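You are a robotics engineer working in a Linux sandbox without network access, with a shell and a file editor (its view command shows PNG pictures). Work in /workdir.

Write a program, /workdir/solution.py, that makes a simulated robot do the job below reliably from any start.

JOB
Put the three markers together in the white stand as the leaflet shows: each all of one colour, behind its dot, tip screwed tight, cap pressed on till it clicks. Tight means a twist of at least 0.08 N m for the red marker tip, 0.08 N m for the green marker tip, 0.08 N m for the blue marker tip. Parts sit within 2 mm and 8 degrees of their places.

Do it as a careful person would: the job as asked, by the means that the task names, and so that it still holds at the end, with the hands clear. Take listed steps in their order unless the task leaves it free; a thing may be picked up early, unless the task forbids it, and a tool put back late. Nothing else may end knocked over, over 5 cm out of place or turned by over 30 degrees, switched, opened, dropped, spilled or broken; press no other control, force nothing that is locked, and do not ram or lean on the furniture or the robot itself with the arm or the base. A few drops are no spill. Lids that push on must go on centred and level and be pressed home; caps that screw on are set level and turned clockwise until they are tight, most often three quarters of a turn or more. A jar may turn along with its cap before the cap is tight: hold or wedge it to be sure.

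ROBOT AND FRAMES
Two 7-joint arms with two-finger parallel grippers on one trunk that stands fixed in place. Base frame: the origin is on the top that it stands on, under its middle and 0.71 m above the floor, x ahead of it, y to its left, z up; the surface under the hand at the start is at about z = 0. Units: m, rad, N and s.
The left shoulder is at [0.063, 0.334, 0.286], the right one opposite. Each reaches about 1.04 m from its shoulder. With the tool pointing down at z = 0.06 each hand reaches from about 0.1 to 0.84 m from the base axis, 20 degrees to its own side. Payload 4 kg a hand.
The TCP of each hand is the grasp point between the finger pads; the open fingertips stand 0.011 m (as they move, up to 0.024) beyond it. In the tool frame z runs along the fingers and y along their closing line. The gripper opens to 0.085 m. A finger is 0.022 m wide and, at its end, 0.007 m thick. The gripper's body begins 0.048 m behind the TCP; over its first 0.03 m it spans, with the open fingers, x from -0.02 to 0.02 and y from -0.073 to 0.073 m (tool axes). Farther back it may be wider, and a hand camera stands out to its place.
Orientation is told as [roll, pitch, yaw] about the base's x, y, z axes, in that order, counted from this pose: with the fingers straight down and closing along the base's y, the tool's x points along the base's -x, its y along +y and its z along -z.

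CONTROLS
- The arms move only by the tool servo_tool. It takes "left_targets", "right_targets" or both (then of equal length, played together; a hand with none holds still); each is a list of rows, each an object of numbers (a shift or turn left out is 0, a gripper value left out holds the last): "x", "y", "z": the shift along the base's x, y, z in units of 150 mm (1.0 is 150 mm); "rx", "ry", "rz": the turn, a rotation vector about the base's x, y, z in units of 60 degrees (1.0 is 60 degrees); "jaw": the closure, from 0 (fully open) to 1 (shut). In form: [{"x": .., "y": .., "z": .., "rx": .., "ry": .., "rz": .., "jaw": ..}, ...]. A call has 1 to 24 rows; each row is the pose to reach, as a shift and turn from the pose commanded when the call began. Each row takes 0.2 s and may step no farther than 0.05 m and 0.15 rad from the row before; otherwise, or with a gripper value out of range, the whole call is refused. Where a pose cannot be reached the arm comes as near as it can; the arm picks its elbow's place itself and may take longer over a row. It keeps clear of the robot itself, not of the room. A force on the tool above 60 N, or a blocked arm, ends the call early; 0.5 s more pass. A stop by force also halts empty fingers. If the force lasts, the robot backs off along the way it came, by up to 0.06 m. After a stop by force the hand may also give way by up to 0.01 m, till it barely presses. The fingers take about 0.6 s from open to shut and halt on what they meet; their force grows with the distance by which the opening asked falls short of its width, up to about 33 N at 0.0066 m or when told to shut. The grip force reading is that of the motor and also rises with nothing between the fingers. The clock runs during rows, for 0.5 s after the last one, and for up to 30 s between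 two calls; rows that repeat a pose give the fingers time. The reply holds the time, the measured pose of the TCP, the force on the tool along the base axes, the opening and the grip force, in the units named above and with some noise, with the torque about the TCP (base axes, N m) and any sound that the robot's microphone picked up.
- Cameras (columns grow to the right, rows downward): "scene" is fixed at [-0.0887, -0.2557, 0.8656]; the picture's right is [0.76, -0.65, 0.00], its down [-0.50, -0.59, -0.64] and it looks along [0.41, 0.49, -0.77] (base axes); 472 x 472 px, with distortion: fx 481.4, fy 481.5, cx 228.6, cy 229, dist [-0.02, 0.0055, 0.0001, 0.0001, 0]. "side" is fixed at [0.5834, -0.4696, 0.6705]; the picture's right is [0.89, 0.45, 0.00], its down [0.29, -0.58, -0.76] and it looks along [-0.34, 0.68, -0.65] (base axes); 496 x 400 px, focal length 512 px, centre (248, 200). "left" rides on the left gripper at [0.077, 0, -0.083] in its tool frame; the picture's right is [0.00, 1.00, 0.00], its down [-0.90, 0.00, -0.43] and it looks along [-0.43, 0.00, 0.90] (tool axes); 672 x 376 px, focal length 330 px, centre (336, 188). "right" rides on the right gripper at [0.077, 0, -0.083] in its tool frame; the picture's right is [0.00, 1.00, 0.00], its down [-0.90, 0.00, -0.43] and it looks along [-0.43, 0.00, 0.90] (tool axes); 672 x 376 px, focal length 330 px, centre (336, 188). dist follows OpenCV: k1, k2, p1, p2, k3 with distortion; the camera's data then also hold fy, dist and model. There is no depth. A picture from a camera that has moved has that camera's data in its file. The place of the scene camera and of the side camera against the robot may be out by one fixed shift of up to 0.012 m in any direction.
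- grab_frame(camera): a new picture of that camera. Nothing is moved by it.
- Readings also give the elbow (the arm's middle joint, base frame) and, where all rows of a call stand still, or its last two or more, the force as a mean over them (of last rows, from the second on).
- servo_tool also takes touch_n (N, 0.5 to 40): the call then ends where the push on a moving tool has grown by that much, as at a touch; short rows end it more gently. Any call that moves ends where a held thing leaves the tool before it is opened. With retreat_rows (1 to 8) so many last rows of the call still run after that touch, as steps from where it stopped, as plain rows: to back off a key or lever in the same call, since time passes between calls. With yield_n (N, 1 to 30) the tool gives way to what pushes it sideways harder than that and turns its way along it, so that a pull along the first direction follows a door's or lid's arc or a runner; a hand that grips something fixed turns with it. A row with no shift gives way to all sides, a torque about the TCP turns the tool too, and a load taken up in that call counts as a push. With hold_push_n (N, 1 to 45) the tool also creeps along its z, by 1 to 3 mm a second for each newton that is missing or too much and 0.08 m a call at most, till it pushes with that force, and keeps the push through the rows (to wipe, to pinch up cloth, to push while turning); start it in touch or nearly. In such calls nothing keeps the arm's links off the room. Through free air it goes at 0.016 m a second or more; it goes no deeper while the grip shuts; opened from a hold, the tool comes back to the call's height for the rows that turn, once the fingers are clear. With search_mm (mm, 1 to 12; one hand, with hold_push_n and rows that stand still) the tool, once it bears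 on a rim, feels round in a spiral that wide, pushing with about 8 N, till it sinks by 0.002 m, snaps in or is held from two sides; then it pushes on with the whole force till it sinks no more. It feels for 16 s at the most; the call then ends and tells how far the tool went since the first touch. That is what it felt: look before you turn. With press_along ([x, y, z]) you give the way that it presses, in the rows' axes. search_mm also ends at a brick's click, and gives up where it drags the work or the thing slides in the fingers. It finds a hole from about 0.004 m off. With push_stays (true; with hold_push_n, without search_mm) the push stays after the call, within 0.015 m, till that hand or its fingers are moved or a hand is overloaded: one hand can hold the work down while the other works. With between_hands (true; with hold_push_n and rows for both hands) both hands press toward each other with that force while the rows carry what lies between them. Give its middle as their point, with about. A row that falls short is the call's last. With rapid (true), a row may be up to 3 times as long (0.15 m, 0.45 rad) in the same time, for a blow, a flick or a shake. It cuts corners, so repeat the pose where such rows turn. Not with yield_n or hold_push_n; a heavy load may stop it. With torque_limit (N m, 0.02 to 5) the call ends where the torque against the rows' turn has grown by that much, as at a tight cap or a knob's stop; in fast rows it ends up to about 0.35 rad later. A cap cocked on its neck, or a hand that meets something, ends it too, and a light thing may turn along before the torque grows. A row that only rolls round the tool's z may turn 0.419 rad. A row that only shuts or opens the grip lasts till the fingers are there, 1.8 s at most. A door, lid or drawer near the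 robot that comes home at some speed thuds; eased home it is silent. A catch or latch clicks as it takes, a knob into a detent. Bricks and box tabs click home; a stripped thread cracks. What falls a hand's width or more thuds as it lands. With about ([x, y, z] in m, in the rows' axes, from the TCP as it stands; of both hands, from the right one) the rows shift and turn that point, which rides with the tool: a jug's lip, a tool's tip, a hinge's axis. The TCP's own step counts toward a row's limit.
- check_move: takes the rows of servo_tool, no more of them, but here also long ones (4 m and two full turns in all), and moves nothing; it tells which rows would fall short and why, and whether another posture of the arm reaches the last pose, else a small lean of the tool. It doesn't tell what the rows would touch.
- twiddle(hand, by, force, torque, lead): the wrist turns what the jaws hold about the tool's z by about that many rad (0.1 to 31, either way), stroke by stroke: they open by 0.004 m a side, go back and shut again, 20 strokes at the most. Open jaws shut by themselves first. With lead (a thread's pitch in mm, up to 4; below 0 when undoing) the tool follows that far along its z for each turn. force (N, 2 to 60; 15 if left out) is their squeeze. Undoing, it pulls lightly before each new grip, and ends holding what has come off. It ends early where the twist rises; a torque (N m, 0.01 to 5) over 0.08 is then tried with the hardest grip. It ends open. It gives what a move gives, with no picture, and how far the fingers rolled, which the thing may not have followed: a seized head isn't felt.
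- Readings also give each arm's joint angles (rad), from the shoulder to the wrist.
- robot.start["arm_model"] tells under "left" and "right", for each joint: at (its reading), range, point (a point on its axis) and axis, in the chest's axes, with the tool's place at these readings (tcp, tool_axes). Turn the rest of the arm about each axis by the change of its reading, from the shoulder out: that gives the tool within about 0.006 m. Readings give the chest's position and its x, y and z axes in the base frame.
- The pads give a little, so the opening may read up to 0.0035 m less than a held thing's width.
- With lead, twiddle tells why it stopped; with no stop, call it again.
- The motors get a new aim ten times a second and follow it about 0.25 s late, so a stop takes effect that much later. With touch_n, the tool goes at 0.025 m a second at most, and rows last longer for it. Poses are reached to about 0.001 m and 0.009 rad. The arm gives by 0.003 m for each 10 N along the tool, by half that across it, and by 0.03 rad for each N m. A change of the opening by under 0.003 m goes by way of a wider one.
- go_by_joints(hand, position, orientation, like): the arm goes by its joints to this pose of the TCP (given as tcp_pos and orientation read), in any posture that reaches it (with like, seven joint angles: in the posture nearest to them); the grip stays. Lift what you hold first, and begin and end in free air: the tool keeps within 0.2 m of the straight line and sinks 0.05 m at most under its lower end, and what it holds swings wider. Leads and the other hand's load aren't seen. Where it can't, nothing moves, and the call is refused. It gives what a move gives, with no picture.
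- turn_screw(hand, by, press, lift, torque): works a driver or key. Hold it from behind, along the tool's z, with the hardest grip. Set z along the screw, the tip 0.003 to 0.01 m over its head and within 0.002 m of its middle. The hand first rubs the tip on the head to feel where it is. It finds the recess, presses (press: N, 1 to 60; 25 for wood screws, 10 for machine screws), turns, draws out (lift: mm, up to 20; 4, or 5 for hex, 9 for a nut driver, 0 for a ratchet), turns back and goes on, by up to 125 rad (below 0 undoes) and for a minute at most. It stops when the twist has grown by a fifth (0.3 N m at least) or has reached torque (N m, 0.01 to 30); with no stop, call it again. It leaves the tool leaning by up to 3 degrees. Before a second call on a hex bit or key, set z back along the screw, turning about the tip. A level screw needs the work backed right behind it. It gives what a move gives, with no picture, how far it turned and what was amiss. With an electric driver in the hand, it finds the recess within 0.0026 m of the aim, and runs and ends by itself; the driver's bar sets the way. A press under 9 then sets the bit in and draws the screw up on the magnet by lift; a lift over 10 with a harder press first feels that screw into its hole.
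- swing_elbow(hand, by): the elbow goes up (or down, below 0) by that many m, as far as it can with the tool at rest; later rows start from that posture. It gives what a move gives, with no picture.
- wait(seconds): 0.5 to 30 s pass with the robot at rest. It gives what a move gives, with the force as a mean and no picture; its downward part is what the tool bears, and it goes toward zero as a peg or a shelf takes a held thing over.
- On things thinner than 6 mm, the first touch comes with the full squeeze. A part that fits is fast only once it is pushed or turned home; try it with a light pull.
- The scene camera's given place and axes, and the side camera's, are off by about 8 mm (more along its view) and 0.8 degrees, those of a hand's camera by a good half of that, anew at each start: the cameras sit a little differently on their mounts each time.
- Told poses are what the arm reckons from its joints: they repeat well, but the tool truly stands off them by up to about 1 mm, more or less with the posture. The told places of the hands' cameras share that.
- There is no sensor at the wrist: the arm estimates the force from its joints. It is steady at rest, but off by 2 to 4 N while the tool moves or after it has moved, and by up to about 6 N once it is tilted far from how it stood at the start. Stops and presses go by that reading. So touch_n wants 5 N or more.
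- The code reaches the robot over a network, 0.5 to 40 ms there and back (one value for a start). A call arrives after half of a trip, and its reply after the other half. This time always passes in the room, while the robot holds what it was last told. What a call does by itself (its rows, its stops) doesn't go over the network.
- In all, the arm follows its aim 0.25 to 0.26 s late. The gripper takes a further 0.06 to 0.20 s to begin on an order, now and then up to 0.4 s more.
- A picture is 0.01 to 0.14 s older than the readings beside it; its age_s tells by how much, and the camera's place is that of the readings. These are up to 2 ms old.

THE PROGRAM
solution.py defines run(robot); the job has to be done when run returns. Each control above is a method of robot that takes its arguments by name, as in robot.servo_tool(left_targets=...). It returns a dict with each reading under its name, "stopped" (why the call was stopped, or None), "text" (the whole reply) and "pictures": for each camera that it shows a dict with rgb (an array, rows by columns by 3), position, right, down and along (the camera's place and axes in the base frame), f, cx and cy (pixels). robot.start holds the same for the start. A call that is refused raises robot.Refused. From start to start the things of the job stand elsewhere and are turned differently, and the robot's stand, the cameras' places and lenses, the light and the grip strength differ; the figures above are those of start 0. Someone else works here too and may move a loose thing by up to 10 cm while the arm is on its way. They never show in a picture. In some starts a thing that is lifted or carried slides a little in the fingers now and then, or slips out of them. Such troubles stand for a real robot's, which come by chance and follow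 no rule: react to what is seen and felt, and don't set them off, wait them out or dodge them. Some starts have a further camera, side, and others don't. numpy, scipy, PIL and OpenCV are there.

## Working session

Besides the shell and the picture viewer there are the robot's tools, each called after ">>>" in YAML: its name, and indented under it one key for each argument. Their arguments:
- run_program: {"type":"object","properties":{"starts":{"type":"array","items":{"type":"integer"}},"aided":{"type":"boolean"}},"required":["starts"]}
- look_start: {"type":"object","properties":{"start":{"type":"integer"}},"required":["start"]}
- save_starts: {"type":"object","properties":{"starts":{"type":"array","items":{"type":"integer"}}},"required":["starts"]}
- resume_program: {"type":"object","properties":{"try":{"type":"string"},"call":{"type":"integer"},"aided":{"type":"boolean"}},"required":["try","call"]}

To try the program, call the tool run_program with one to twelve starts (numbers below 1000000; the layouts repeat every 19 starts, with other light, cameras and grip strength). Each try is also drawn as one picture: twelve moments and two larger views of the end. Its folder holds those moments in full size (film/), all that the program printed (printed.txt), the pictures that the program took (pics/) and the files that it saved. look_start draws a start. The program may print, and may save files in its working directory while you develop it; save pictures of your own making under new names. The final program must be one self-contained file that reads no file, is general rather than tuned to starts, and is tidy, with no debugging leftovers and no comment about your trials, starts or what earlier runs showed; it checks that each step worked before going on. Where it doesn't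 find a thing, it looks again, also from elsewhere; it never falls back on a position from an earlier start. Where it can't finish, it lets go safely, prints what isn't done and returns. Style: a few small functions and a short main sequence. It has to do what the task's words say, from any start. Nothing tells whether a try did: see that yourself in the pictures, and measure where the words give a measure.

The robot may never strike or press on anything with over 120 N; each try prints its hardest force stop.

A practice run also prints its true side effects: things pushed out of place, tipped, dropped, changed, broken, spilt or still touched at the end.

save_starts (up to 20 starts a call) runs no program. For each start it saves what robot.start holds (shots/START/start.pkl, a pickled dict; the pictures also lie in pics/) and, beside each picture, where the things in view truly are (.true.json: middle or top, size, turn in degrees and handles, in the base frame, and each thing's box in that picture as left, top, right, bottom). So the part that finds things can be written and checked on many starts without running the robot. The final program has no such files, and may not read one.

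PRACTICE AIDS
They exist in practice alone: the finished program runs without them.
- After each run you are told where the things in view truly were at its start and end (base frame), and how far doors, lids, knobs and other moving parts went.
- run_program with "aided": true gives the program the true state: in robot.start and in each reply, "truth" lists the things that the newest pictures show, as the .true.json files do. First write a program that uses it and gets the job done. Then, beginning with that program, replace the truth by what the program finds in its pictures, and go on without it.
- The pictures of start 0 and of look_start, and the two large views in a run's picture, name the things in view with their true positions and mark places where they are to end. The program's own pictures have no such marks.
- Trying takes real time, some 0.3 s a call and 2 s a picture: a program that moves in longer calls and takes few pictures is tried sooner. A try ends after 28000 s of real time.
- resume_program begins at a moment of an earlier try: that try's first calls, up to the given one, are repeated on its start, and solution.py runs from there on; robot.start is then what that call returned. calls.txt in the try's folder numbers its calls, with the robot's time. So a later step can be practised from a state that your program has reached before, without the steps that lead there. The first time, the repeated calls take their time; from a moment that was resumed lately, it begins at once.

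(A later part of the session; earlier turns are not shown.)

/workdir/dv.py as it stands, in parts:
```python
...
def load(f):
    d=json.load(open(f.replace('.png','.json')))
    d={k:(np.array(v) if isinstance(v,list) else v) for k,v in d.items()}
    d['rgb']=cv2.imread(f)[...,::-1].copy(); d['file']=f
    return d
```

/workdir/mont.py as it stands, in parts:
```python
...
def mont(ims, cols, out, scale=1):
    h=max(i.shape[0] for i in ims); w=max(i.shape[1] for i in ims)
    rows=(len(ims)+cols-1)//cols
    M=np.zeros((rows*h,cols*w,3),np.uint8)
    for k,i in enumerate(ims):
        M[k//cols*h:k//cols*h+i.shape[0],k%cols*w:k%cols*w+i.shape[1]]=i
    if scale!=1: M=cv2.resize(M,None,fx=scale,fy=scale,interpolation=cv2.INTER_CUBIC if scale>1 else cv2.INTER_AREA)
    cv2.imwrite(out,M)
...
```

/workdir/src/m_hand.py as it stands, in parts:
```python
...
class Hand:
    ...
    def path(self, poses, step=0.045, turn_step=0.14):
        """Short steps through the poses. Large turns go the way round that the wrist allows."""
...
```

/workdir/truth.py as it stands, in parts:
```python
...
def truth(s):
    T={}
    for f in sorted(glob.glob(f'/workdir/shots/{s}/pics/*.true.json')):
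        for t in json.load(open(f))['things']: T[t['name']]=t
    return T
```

```bash
cd /workdir && ls && ls runs && cat src/a_geom.py src/m_hand.py src/dev.py exp.py
```

```text
ba0.py
devlib.py
dv.py
exp.py
mont.py
pics
runs
shots
solution.py
src
start0
tmp
truth.py
002_start0
003_start0
004_start0
005_start0
006_start0
007_start0
007_start1
007_start5
007_start9
"""Puts three poster markers together in their stand: barrels, cartridges, tips, caps.

Both hand cameras calibrate themselves on the stand. Parts are found by fitting their shapes to
the pictures, and are looked at again before each grasp, in the hand and after each step.
"""
import itertools
from dataclasses import dataclass

import cv2
import numpy as np
from scipy import ndimage
from scipy.optimize import least_squares
from scipy.spatial.transform import Rotation

MM = 0.001
DEG = np.pi / 180
UP = np.array([0.0, 0.0, 1.0])
COLOURS = ("red", "green", "blue")


class Trouble(Exception):
    """A step did not go as it should."""


# ---------------------------------------------------------------- poses (4 x 4 matrices)

def frame(position=(0, 0, 0), turn=(0, 0, 0)):
    pose = np.eye(4)
    pose[:3, :3] = cv2.Rodrigues(np.array(turn, float))[0]
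    pose[:3, 3] = position
    return pose


def inverse(pose):
    return np.linalg.inv(pose)


def placed(pose, points):
    return np.asarray(points) @ pose[:3, :3].T + pose[:3, 3]


def shifted(pose, shift):
    return frame(shift) @ pose


def turn_of(pose):
    return Rotation.from_matrix(pose[:3, :3]).as_rotvec()


def length(vector):
    return np.linalg.norm(vector, axis=-1)


def unit(vector):
    return vector / np.maximum(length(vector), 1e-12)[..., None]


def wrapped(angle):
    return (angle + np.pi) % (2 * np.pi) - np.pi


def turn_between(a, b):
    """The shortest turn that takes the direction a to the direction b."""
    normal = np.cross(a, b)
    if length(normal) < 1e-9 and np.dot(a, b) < 0:
        return np.array([np.pi, 0, 0])
    return unit(normal) * np.arctan2(length(normal), np.dot(a, b))


def tilt_of(pose):
    return np.arccos(np.clip(pose[2, 2], -1, 1))


def yaw_of(pose):
    return np.arctan2(pose[1, 0], pose[0, 0])


FINGERS_DOWN = frame(turn=(0, np.pi, 0))


def tool_pose(position, yaw=0.0, lean=(0, 0, 0)):
    return frame(position, lean) @ frame(turn=UP * yaw) @ FINGERS_DOWN


def yaw_and_lean(tool):
    lean = turn_between(-UP, tool[:3, 2])
    return yaw_of(frame(turn=-lean) @ tool @ FINGERS_DOWN), lean


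# ---------------------------------------------------------------- moving a hand

FULL_OPENING = 0.085
TRAVEL_HEIGHT = 0.33
CAMERA_ON_TOOL = np.array([0.077, 0.0, -0.083])


class Hand:
    """One arm: its last readings, the pose it was last told, and its camera's calibration."""

    def __init__(self, robot, side):
        self.robot, self.side = robot, side
        self.outward = 1 if side == "left" else -1
        self.shoulder = np.array(robot.start["arm_model"][side]["point"][1]) + robot.start["chest position"]
        self.mount_error = None
        self.parked = False
        self.note(robot.start)
        self.aim = self.pose

    def note(self, reply):
        position, angles, self.width, self.joints, self.elbow = (
            np.array(reply[f"{self.side}_{name}"])
            for name in ("tcp_pos", "orientation", "grip_width", "joint angles", "elbow"))
        self.pose = frame(position, Rotation.from_euler("xyz", angles).as_rotvec()) @ FINGERS_DOWN
        return reply

    def use(self, control, **options):
        """Runs one of the robot's own skills with this hand."""
        reply = self.note(getattr(self.robot, control)(hand=self.side, **options))
        self.aim = self.pose
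        return reply

    def bearing(self, tool):
        return np.arctan2(*(tool[:2, 3] - self.shoulder[:2])[::-1])

    def roll(self, tool):
        """The wrist's roll for a pose, from 0 to a full turn; it cannot pass through 0."""
        return (yaw_and_lean(tool)[0] - self.bearing(tool)) % (2 * np.pi)

    def path(self, poses, step=0.045, turn_step=0.14):
        """Short steps through the poses. Large turns go the way round that the wrist allows."""
        steps, last = [], self.aim
        felt = np.pi - self.outward * self.joints[6]
        roll = felt + wrapped(self.roll(last) - felt)
        for pose in poses:
            (yaw, lean), (new_yaw, new_lean) = yaw_and_lean(last), yaw_and_lean(pose)
            swing = wrapped(self.bearing(pose) - self.bearing(last))
            turn = wrapped(new_yaw - yaw)
            if abs(turn) > 0.2 or abs(swing) > 0.2:
                turn = self.roll(pose) - roll + swing
            shift = pose[:3, 3] - last[:3, 3]
            count = int(max(length(shift) / step, np.hypot(turn, length(new_lean - lean)) / turn_step)) + 1
            count += int(count * min(abs(turn), length(new_lean - lean)) * length(new_lean + lean) / 8)
            steps += [tool_pose(last[:3, 3] + share * shift, yaw + share * turn, lean + share * (new_lean - lean))
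                      for share in np.arange(1, count + 1) / count]
            last, roll = pose, roll + turn - swing
        return steps

    def rows(self, steps, opening=None):
        rows, last = [], np.zeros(3)
        for pose in steps:
            turn = turn_of(pose @ inverse(self.aim))
            turn = min((turn, turn - 2 * np.pi * unit(turn)), key=lambda same: length(same - last))
            values = np.r_[(pose[:3, 3] - self.aim[:3, 3]) / 0.15, turn / (60 * DEG)]
            rows.append(dict(zip(("x", "y", "z", "rx", "ry", "rz"), values.tolist())))
            if opening is not None:
                rows[-1]["jaw"] = float(np.clip(1 - opening / FULL_OPENING, 0, 1))
            last = turn
        return {f"{self.side}_targets": rows}

    def can_follow(self, poses):
        steps = self.path(poses)
        steps = steps[::-1][::len(steps) // 24 + 1][::-1]
        try:
            return "fall short" not in self.robot.check_move(**self.rows(steps))["text"]
        except self.robot.Refused:
            return False

    def move(self, *poses, opening=None, step=0.045, **options):
        """Goes through the poses. Only a touch that was asked for may end the move early."""
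        steps = self.path(poses, step)
        calls = len(steps) // 22 + 1
        for numbers in np.array_split(np.arange(len(steps)), calls):
            reply = self.note(self.robot.servo_tool(**self.rows([steps[k] for k in numbers], opening), **options))
            short = "out of reach" in reply["text"]
            self.aim = self.pose if reply["stopped"] or short else steps[numbers[-1]]
            if short or (reply["stopped"] and "touch_n" not in options):
                raise Trouble(f"the {self.side} hand did not get there: {reply['stopped'] or 'out of reach'}")
            if reply["stopped"]:
                break
        return reply

    def grip(self, opening):
        self.move(self.aim, opening=opening)

    def trim(self, pose):
        """Goes to a nearby pose and takes out what the arm is left off it sideways."""
        for _ in range(4):
            miss = pose[:3, 3] - self.pose[:3, 3]
            turn = turn_of(pose @ inverse(self.pose))
            if length(miss[:2]) < 0.5 * MM and abs(miss[2]) < 1.2 * MM and length(turn) < 0.6 * DEG:
                return
            share = 0.7 if length(miss) < 1.5 * MM else 1.0
            aim = frame(turn=share * turn) @ self.aim
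            aim[:3, 3] = self.aim[:3, 3] + share * miss
            self.move(aim)

    def raised(self, height, pose=None):
        pose = self.aim if pose is None else pose
        return shifted(pose, UP * max(0.0, height - pose[2, 3]))

    def lift_elbow(self):
        wrist = placed(self.pose, (0, 0, -WRIST_BACK))
        across = unit(np.cross(wrist - self.shoulder, UP))
        if abs(np.dot(self.elbow - self.shoulder, across)) > 0.12:
            self.use("swing_elbow", by=0.3)

    def park(self):
        if not self.parked:
            spot = tool_pose(self.shoulder * (1, 1, 0) + (0.27, 0.2 * self.outward, TRAVEL_HEIGHT))
            roll = np.clip(np.pi - self.outward * self.joints[6], 1.2, 5.1)
            self.move(self.raised(TRAVEL_HEIGHT), tool_pose(spot[:3, 3], self.bearing(spot) + roll))
            self.parked = True


WRIST_BACK = 0.31

# DEV
import pickle, time
_log=[]
def dev_wrap(robot):
    for name in ('servo_tool','twiddle','swing_elbow','go_by_joints','check_move','wait'):
        def make(name,f):
            def g(**kw):
                t=time.time(); r=f(**kw)
                h=kw.get('hand') or ('left' if 'left_targets' in kw else 'right')
                extra=[l[:150] for l in r['text'].split('\n') if not l.startswith(('left_','right_','chest','time_s','right joints','left joints'))]
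                if name=='check_move': print('      . check',h,extra,round(time.time()-t,1))
                else: print('      .',name,h,r['time_s'],r[h+'_tcp_pos'],r[h+'_orientation'],'F',r[h+'_wrist_force'],'w',r[h+'_grip_width'],'j',[round(j,1) for j in r[h+'_joint angles']],extra or '',round(time.time()-t,1))
                return r
            return g
        setattr(robot,name,make(name,getattr(robot,name)))
def run(robot):
    dev_wrap(robot)
    L,R=Hand(robot,'left'),Hand(robot,'right')
    T={t['name']:t for t in robot.start['truth']}
    data=[]
    def snap(h,tag):
        r=robot.grab_frame(camera=h.side); p=dict(r['pictures'][h.side]); p.update(pose=h.pose,tag=tag,side=h.side,truth=r['truth'],width=h.width); data.append(p)
        T.update({t['name']:t for t in r['truth']})
    L.park()
    R.move(R.raised(0.33))
    for k,(x,y) in enumerate([(0.38,-0.13),(0.24,-0.10),(0.24,0.03),(0.25,0.17),(0.38,0.17),(0.40,0.02)]):
        R.move(tool_pose((x,y,0.33)),opening=0.085)
        if k==0: R.lift_elbow()
        snap(R,'survey')
    c=np.array(T['marker stand']['centre'])
    az=R.bearing(frame(c))
    for roll,lean,h in [(310,(0,0,0),0.17),(240,(0,0.35,0),0.15),(170,(0,0,0),0.17),(100,(0,0,0),0.15)]:
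        R.move(tool_pose((c[0],c[1],h),az+roll*DEG,lean)); snap(R,'calib')
    pickle.dump(data,open('data.pkl','wb'))
```

```bash
cd /workdir && cat truth.py mont.py dv.py ba0.py; python3 -c "
from truth import truth
import json
t=truth(0)
for k,v in t.items(): print(k,v)
"
```

```text
import json,glob
def truth(s):
    T={}
    for f in sorted(glob.glob(f'/workdir/shots/{s}/pics/*.true.json')):
        for t in json.load(open(f))['things']: T[t['name']]=t
    return T
import sys, cv2, numpy as np
def mont(ims, cols, out, scale=1):
    h=max(i.shape[0] for i in ims); w=max(i.shape[1] for i in ims)
    rows=(len(ims)+cols-1)//cols
    M=np.zeros((rows*h,cols*w,3),np.uint8)
    for k,i in enumerate(ims):
        M[k//cols*h:k//cols*h+i.shape[0],k%cols*w:k%cols*w+i.shape[1]]=i
    if scale!=1: M=cv2.resize(M,None,fx=scale,fy=scale,interpolation=cv2.INTER_CUBIC if scale>1 else cv2.INTER_AREA)
    cv2.imwrite(out,M)
if __name__=='__main__':
    out=sys.argv[1]; cols=int(sys.argv[2]); sc=float(sys.argv[3])
    ims=[]
    for f in sys.argv[4:]:
        i=cv2.imread(f)
        cv2.putText(i,f[-28:],(2,12),0,0.4,(0,255,255),1)
        ims.append(i)
    mont(ims,cols,out,sc)
import json,cv2,numpy as np,glob
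def load(f):
    d=json.load(open(f.replace('.png','.json')))
    d={k:(np.array(v) if isinstance(v,list) else v) for k,v in d.items()}
    d['rgb']=cv2.imread(f)[...,::-1].copy(); d['file']=f
    return d
from dv import *
from scipy.optimize import least_squares
from scipy.spatial.transform import Rotation as Rot
fs=[f'runs/003_start0/pics/{n:03d}_right.png' for n in (2,4,7,9,12,14,16,29,35)]+[f'runs/002_start0/pics/{n:03d}_right.png' for n in (17,19,32)]
P0=np.array([[0.281,0.116,0.042],[0.281,0.06,0.042],[0.281,0.004,0.042]])
obs=[]
for f in fs:
    d=load(f); R=np.array([d['right'],d['down'],d['along']]); R=Rot.from_matrix(R).as_matrix()
    im=d['rgb'].astype(float)
    for k in range(3):
        q=R@(P0[k]-d['position']); u=q[:2]/q[2]*d['f']+[d['cx'],d['cy']]
        o=[i for i in range(3) if i!=k]
        c=im[...,k]-(im[...,o[0]]+im[...,o[1]])/2
        m=(c>0.25*im[...,k])&(im[...,k]>1.4*im[...,o].mean(-1))&((k!=0)|(im[...,0]>2*im[...,1]))
        n,lab,st,ce=cv2.connectedComponentsWithStats(m.astype(np.uint8))
        dist=np.linalg.norm(ce-u,axis=1)+1e3*(st[:,4]<100); dist[0]=1e9
        j=dist.argmin()
        if dist[j]<25 and st[j,4]<1500 and st[j,4]>0.7*st[j,2]*st[j,3]:
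            mm=cv2.dilate((lab==j).astype(np.uint8),np.ones((5,5)))>0
            w=np.clip(c/np.median(c[lab==j]),0,1)*mm
            yy,xx=np.mgrid[:376,:672]
            obs.append((f,R,d['position'],k,np.array([(w*xx).sum(),(w*yy).sum()])/w.sum(),d['f']))
def res(x,fix):
    out=[]
    for f,R,p,k,u,F in obs:
        q=Rot.from_rotvec(x[3:6]).apply(R@(x[6:15].reshape(3,3)[k]-p)-x[:3])
        out+=list(q[:2]/q[2]*F*(1+x[15])+[335.5,187.5]-u)
    return np.array(out+[x[15]*fix])
for fix in (1e5,1):
    s=least_squares(res,np.r_[np.zeros(6),P0.ravel(),0],args=(fix,))
    print(len(obs),s.x[:3]*1000,np.degrees(s.x[3:6]),s.x[6:15].reshape(3,3)*1000,s.x[15],s.fun.std())
    print(np.sqrt(np.diag(np.linalg.inv(s.jac.T@s.jac)))*s.fun.std()*1000)
for o,r in zip(obs,s.fun[:-1].reshape(-1,2)): print(o[0][-25:],o[3],np.round(r,2))
marker stand {'name': 'marker stand', 'centre': [0.299, 0.06, 0.029], 'size': [0.176, 0.06, 0.026], 'yaw': -90.0, 'tilt': 0, 'foot_top_z': [0.016, 0.042], 'box': [190, 213, 271, 301]}
red marker barrel {'name': 'red marker barrel', 'centre': [0.503, 0.067, 0.049], 'size': [0.026, 0.026, 0.097], 'yaw': 114.0, 'tilt': 0, 'foot_top_z': [0.0, 0.097], 'box': [338, 260, 362, 312]}
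red ink cartridge {'name': 'red ink cartridge', 'centre': [0.377, 0.092, 0.049], 'size': [0.016, 0.016, 0.088], 'yaw': -90.0, 'tilt': 0, 'foot_top_z': [0.005, 0.093], 'box': [277, 227, 289, 266]}
green marker barrel {'name': 'green marker barrel', 'centre': [0.204, 0.234, 0.049], 'size': [0.026, 0.026, 0.097], 'yaw': -57.0, 'tilt': 0, 'foot_top_z': [0.0, 0.097], 'box': [225, 151, 239, 197]}
green ink cartridge {'name': 'green ink cartridge', 'centre': [0.445, 0.092, 0.049], 'size': [0.016, 0.016, 0.088], 'yaw': -90.0, 'tilt': 0, 'foot_top_z': [0.005, 0.093], 'box': [314, 240, 329, 280]}
blue marker barrel {'name': 'blue marker barrel', 'centre': [0.497, -0.086, 0.049], 'size': [0.026, 0.026, 0.097], 'yaw': 155.0, 'tilt': 0, 'foot_top_z': [0.0, 0.097], 'box': [295, 335, 322, 392]}
blue ink cartridge {'name': 'blue ink cartridge', 'centre': [0.377, 0.028, 0.049], 'size': [0.016, 0.016, 0.088], 'yaw': -90.0, 'tilt': 0, 'foot_top_z': [0.005, 0.093], 'box': [261, 252, 272, 292]}
red marker tip {'name': 'red marker tip', 'centre': [0.366, -0.016, 0.04], 'size': [0.026, 0.026, 0.048], 'yaw': 75.0, 'tilt': 0, 'foot_top_z': [0.016, 0.065], 'box': [239, 284, 256, 311]}
red marker cap {'name': 'red marker cap', 'centre': [0.236, 0.082, 0.037], 'size': [0.026, 0.026, 0.042], 'yaw': 61.0, 'tilt': 0, 'foot_top_z': [0.016, 0.058], 'box': [199, 218, 215, 244]}
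green marker tip {'name': 'green marker tip', 'centre': [0.225, 0.028, 0.038], 'size': [0.026, 0.026, 0.048], 'yaw': -90.0, 'tilt': 0, 'foot_top_z': [0.014, 0.063], 'box': [178, 237, 194, 263]}
green marker cap {'name': 'green marker cap', 'centre': [0.377, 0.156, 0.035], 'size': [0.026, 0.026, 0.042], 'yaw': -90.0, 'tilt': 0, 'foot_top_z': [0.014, 0.056], 'box': [289, 219, 305, 244]}
blue marker tip {'name': 'blue marker tip', 'centre': [0.236, 0.153, 0.04], 'size': [0.026, 0.026, 0.048], 'yaw': 46.0, 'tilt': 0, 'foot_top_z': [0.016, 0.065], 'box': [220, 195, 234, 220]}
blue marker cap {'name': 'blue marker cap', 'centre': [0.225, -0.036, 0.035], 'size': [0.026, 0.026, 0.042], 'yaw': -90.0, 'tilt': 0, 'foot_top_z': [0.014, 0.056], 'box': [155, 261, 174, 289]}
marker leaflet {'name': 'marker leaflet', 'centre': [0.64, 0.27, 0.133], 'size': [0.42, 0.193, 0.265], 'yaw': -89.0, 'tilt': 0, 'foot_top_z': [0.0, 0.265], 'box': [372, 118, 496, 367]}
long grey twin marker cap {'name': 'long grey twin marker cap', 'centre': [0.363, 0.377, 0.012], 'size': [0.01, 0.011, 0.04], 'yaw': -88.0, 'tilt': 90, 'foot_top_z': [0.006, 0.018], 'box': [321, 168, 341, 177]}
blue gel pen cap {'name': 'blue gel pen cap', 'centre': [0.35, 0.365, 0.009], 'size': [0.009, 0.01, 0.044], 'yaw': -89.0, 'tilt': 91, 'foot_top_z': [0.004, 0.015], 'box': [313, 170, 334, 179]}
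```

```bash
cd /workdir && cat > tmp/v7.py <<'E'
import pickle,sys,cv2,numpy as np
sys.path.insert(0,'/workdir')
from mont import mont
s=sys.argv[1]
D=pickle.load(open(f'runs/007_start{s}/data.pkl','rb'))
mont([d['rgb'][...,::-1] for d in D],3,'tmp/m.png',1)
print(D[0].keys(), [d['age_s'] for d in D])
E
python3 tmp/v7.py 5
```

```text
dict_keys(['position', 'right', 'down', 'along', 'f', 'cx', 'cy', 'age_s', 'rgb', 'pose', 'tag', 'side', 'truth', 'width']) [0.021, 0.049, 0.037, 0.042, 0.031, 0.043, 0.038, 0.029, 0.035, 0.03]
```

View /workdir/tmp/m.png

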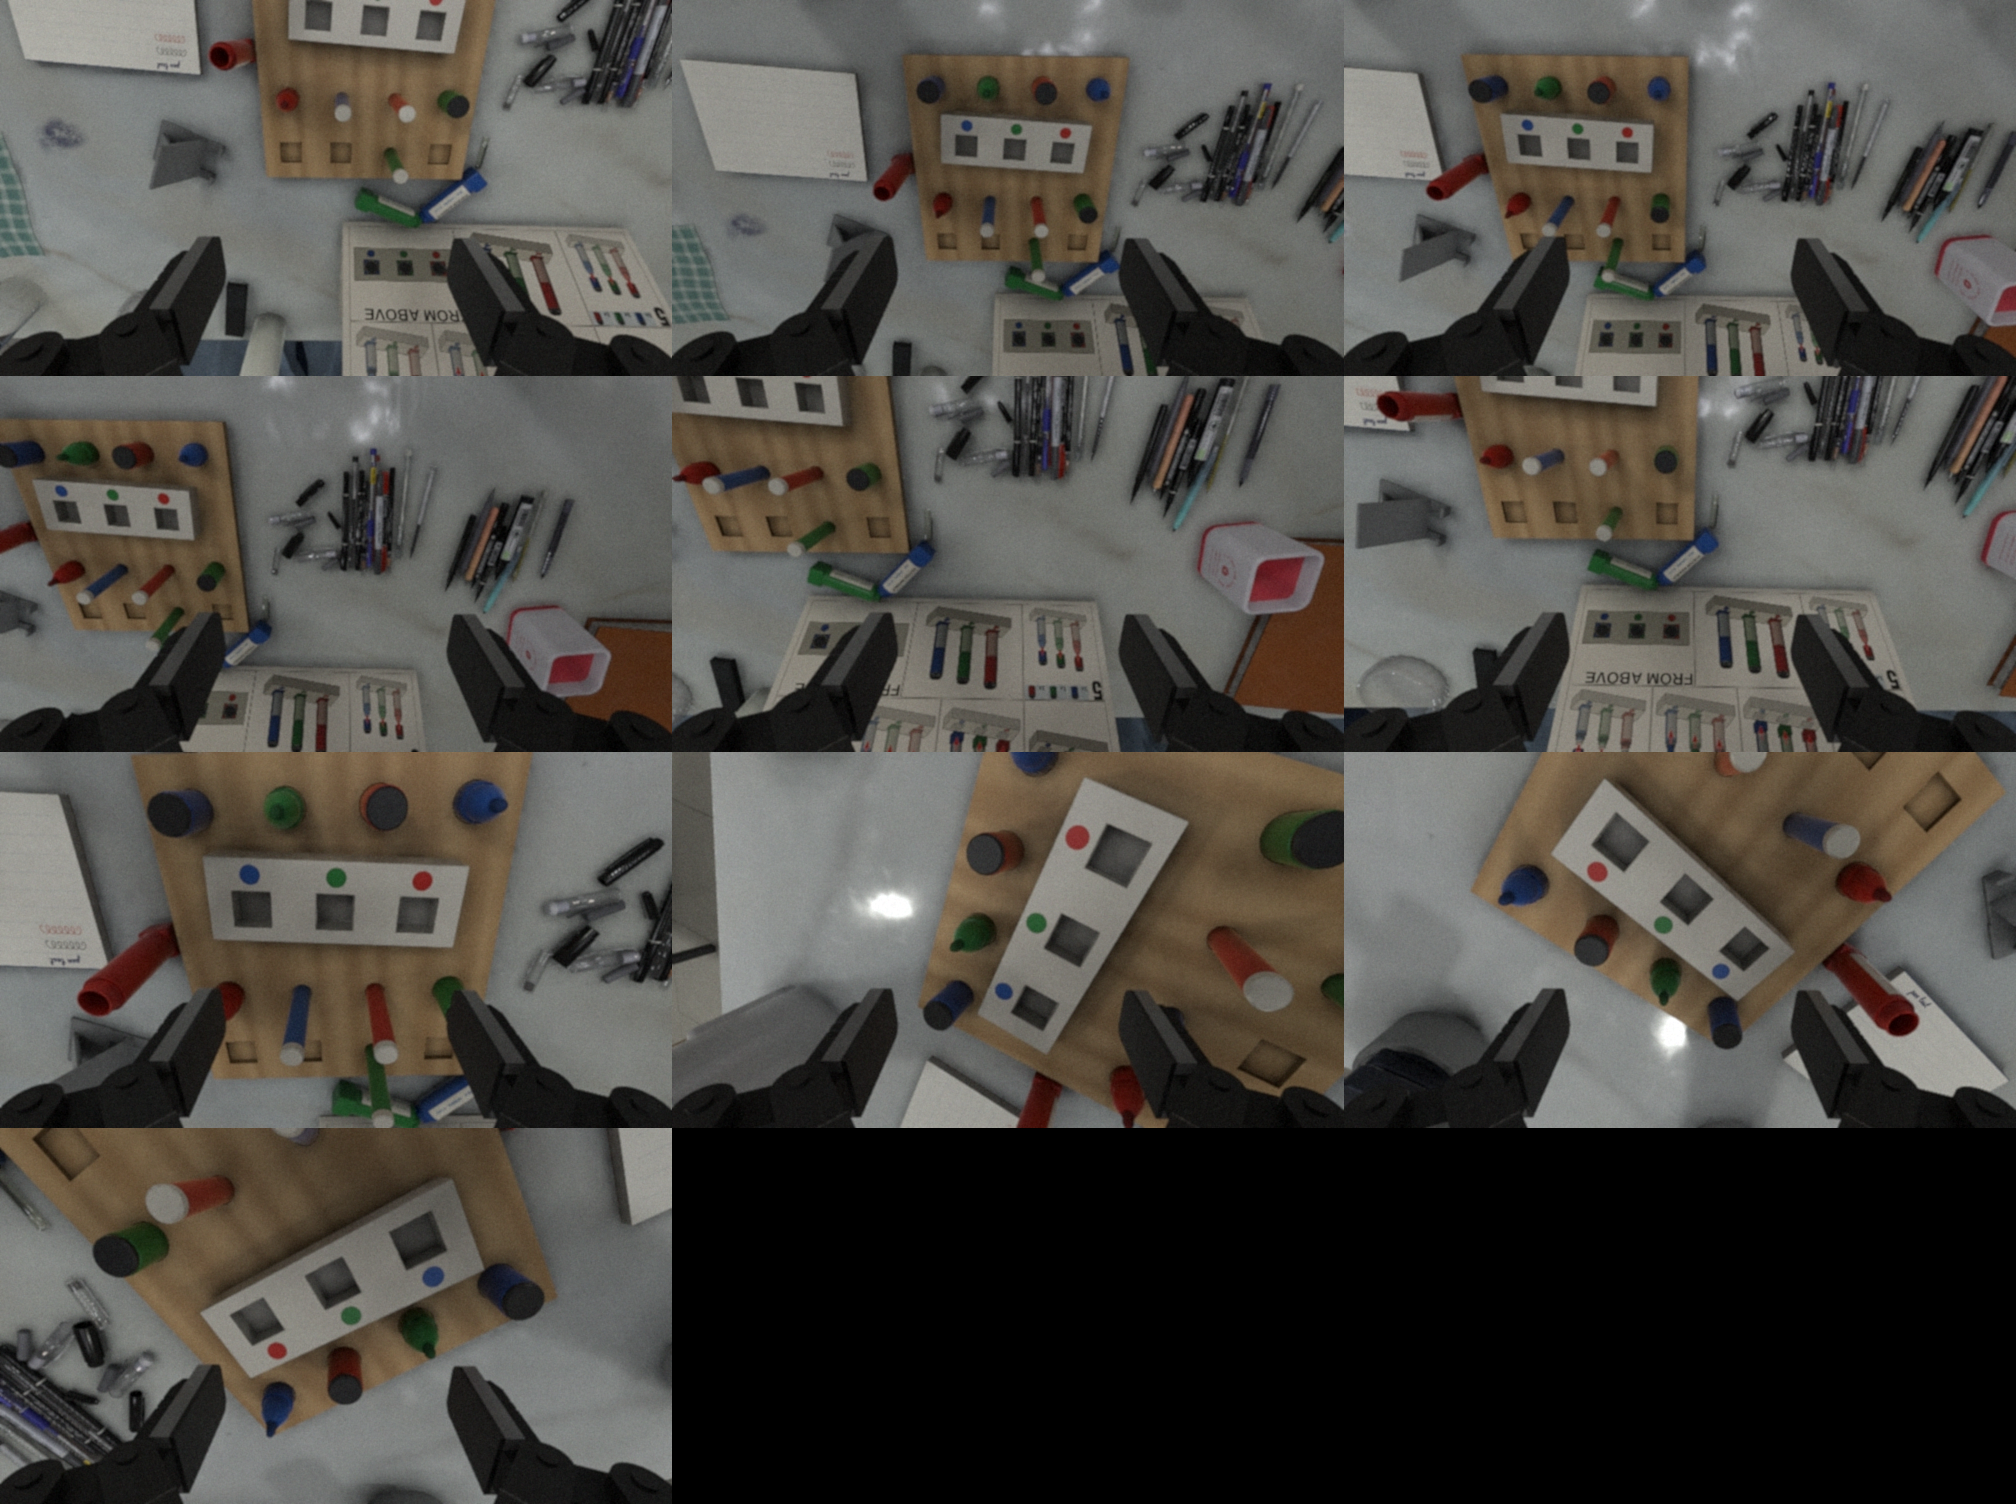

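```bash
cd /workdir && cat > src/dev.py <<'E'

# DEV
import pickle, time
def dlog(*a):
    with open('log.txt','a') as f: print(*a,file=f)
def dev_wrap(robot):
    for name in ('servo_tool','twiddle','swing_elbow','go_by_joints','check_move','wait'):
        def make(name,f):
            def g(**kw):
                t=time.time(); r=f(**kw)
                h=kw.get('hand') or ('left' if 'left_targets' in kw else 'right')
                extra=[l[:150] for l in r['text'].split('\n') if not l.startswith(('left_','right_','chest','time_s','right joints','left joints'))]
                if name=='check_move': dlog('      . check',h,extra,round(time.time()-t,1))
                else: dlog('      .',name,h,r['time_s'],r[h+'_tcp_pos'],r[h+'_orientation'],'F',r[h+'_wrist_force'],'w',r[h+'_grip_width'],'j',[round(j,1) for j in r[h+'_joint angles']],extra or '',round(time.time()-t,1))
                return r
            return g
        setattr(robot,name,make(name,getattr(robot,name)))
E
cat src/a_geom.py src/m_hand.py src/dev.py exp.py > solution.py
```

```text
(no output)
```

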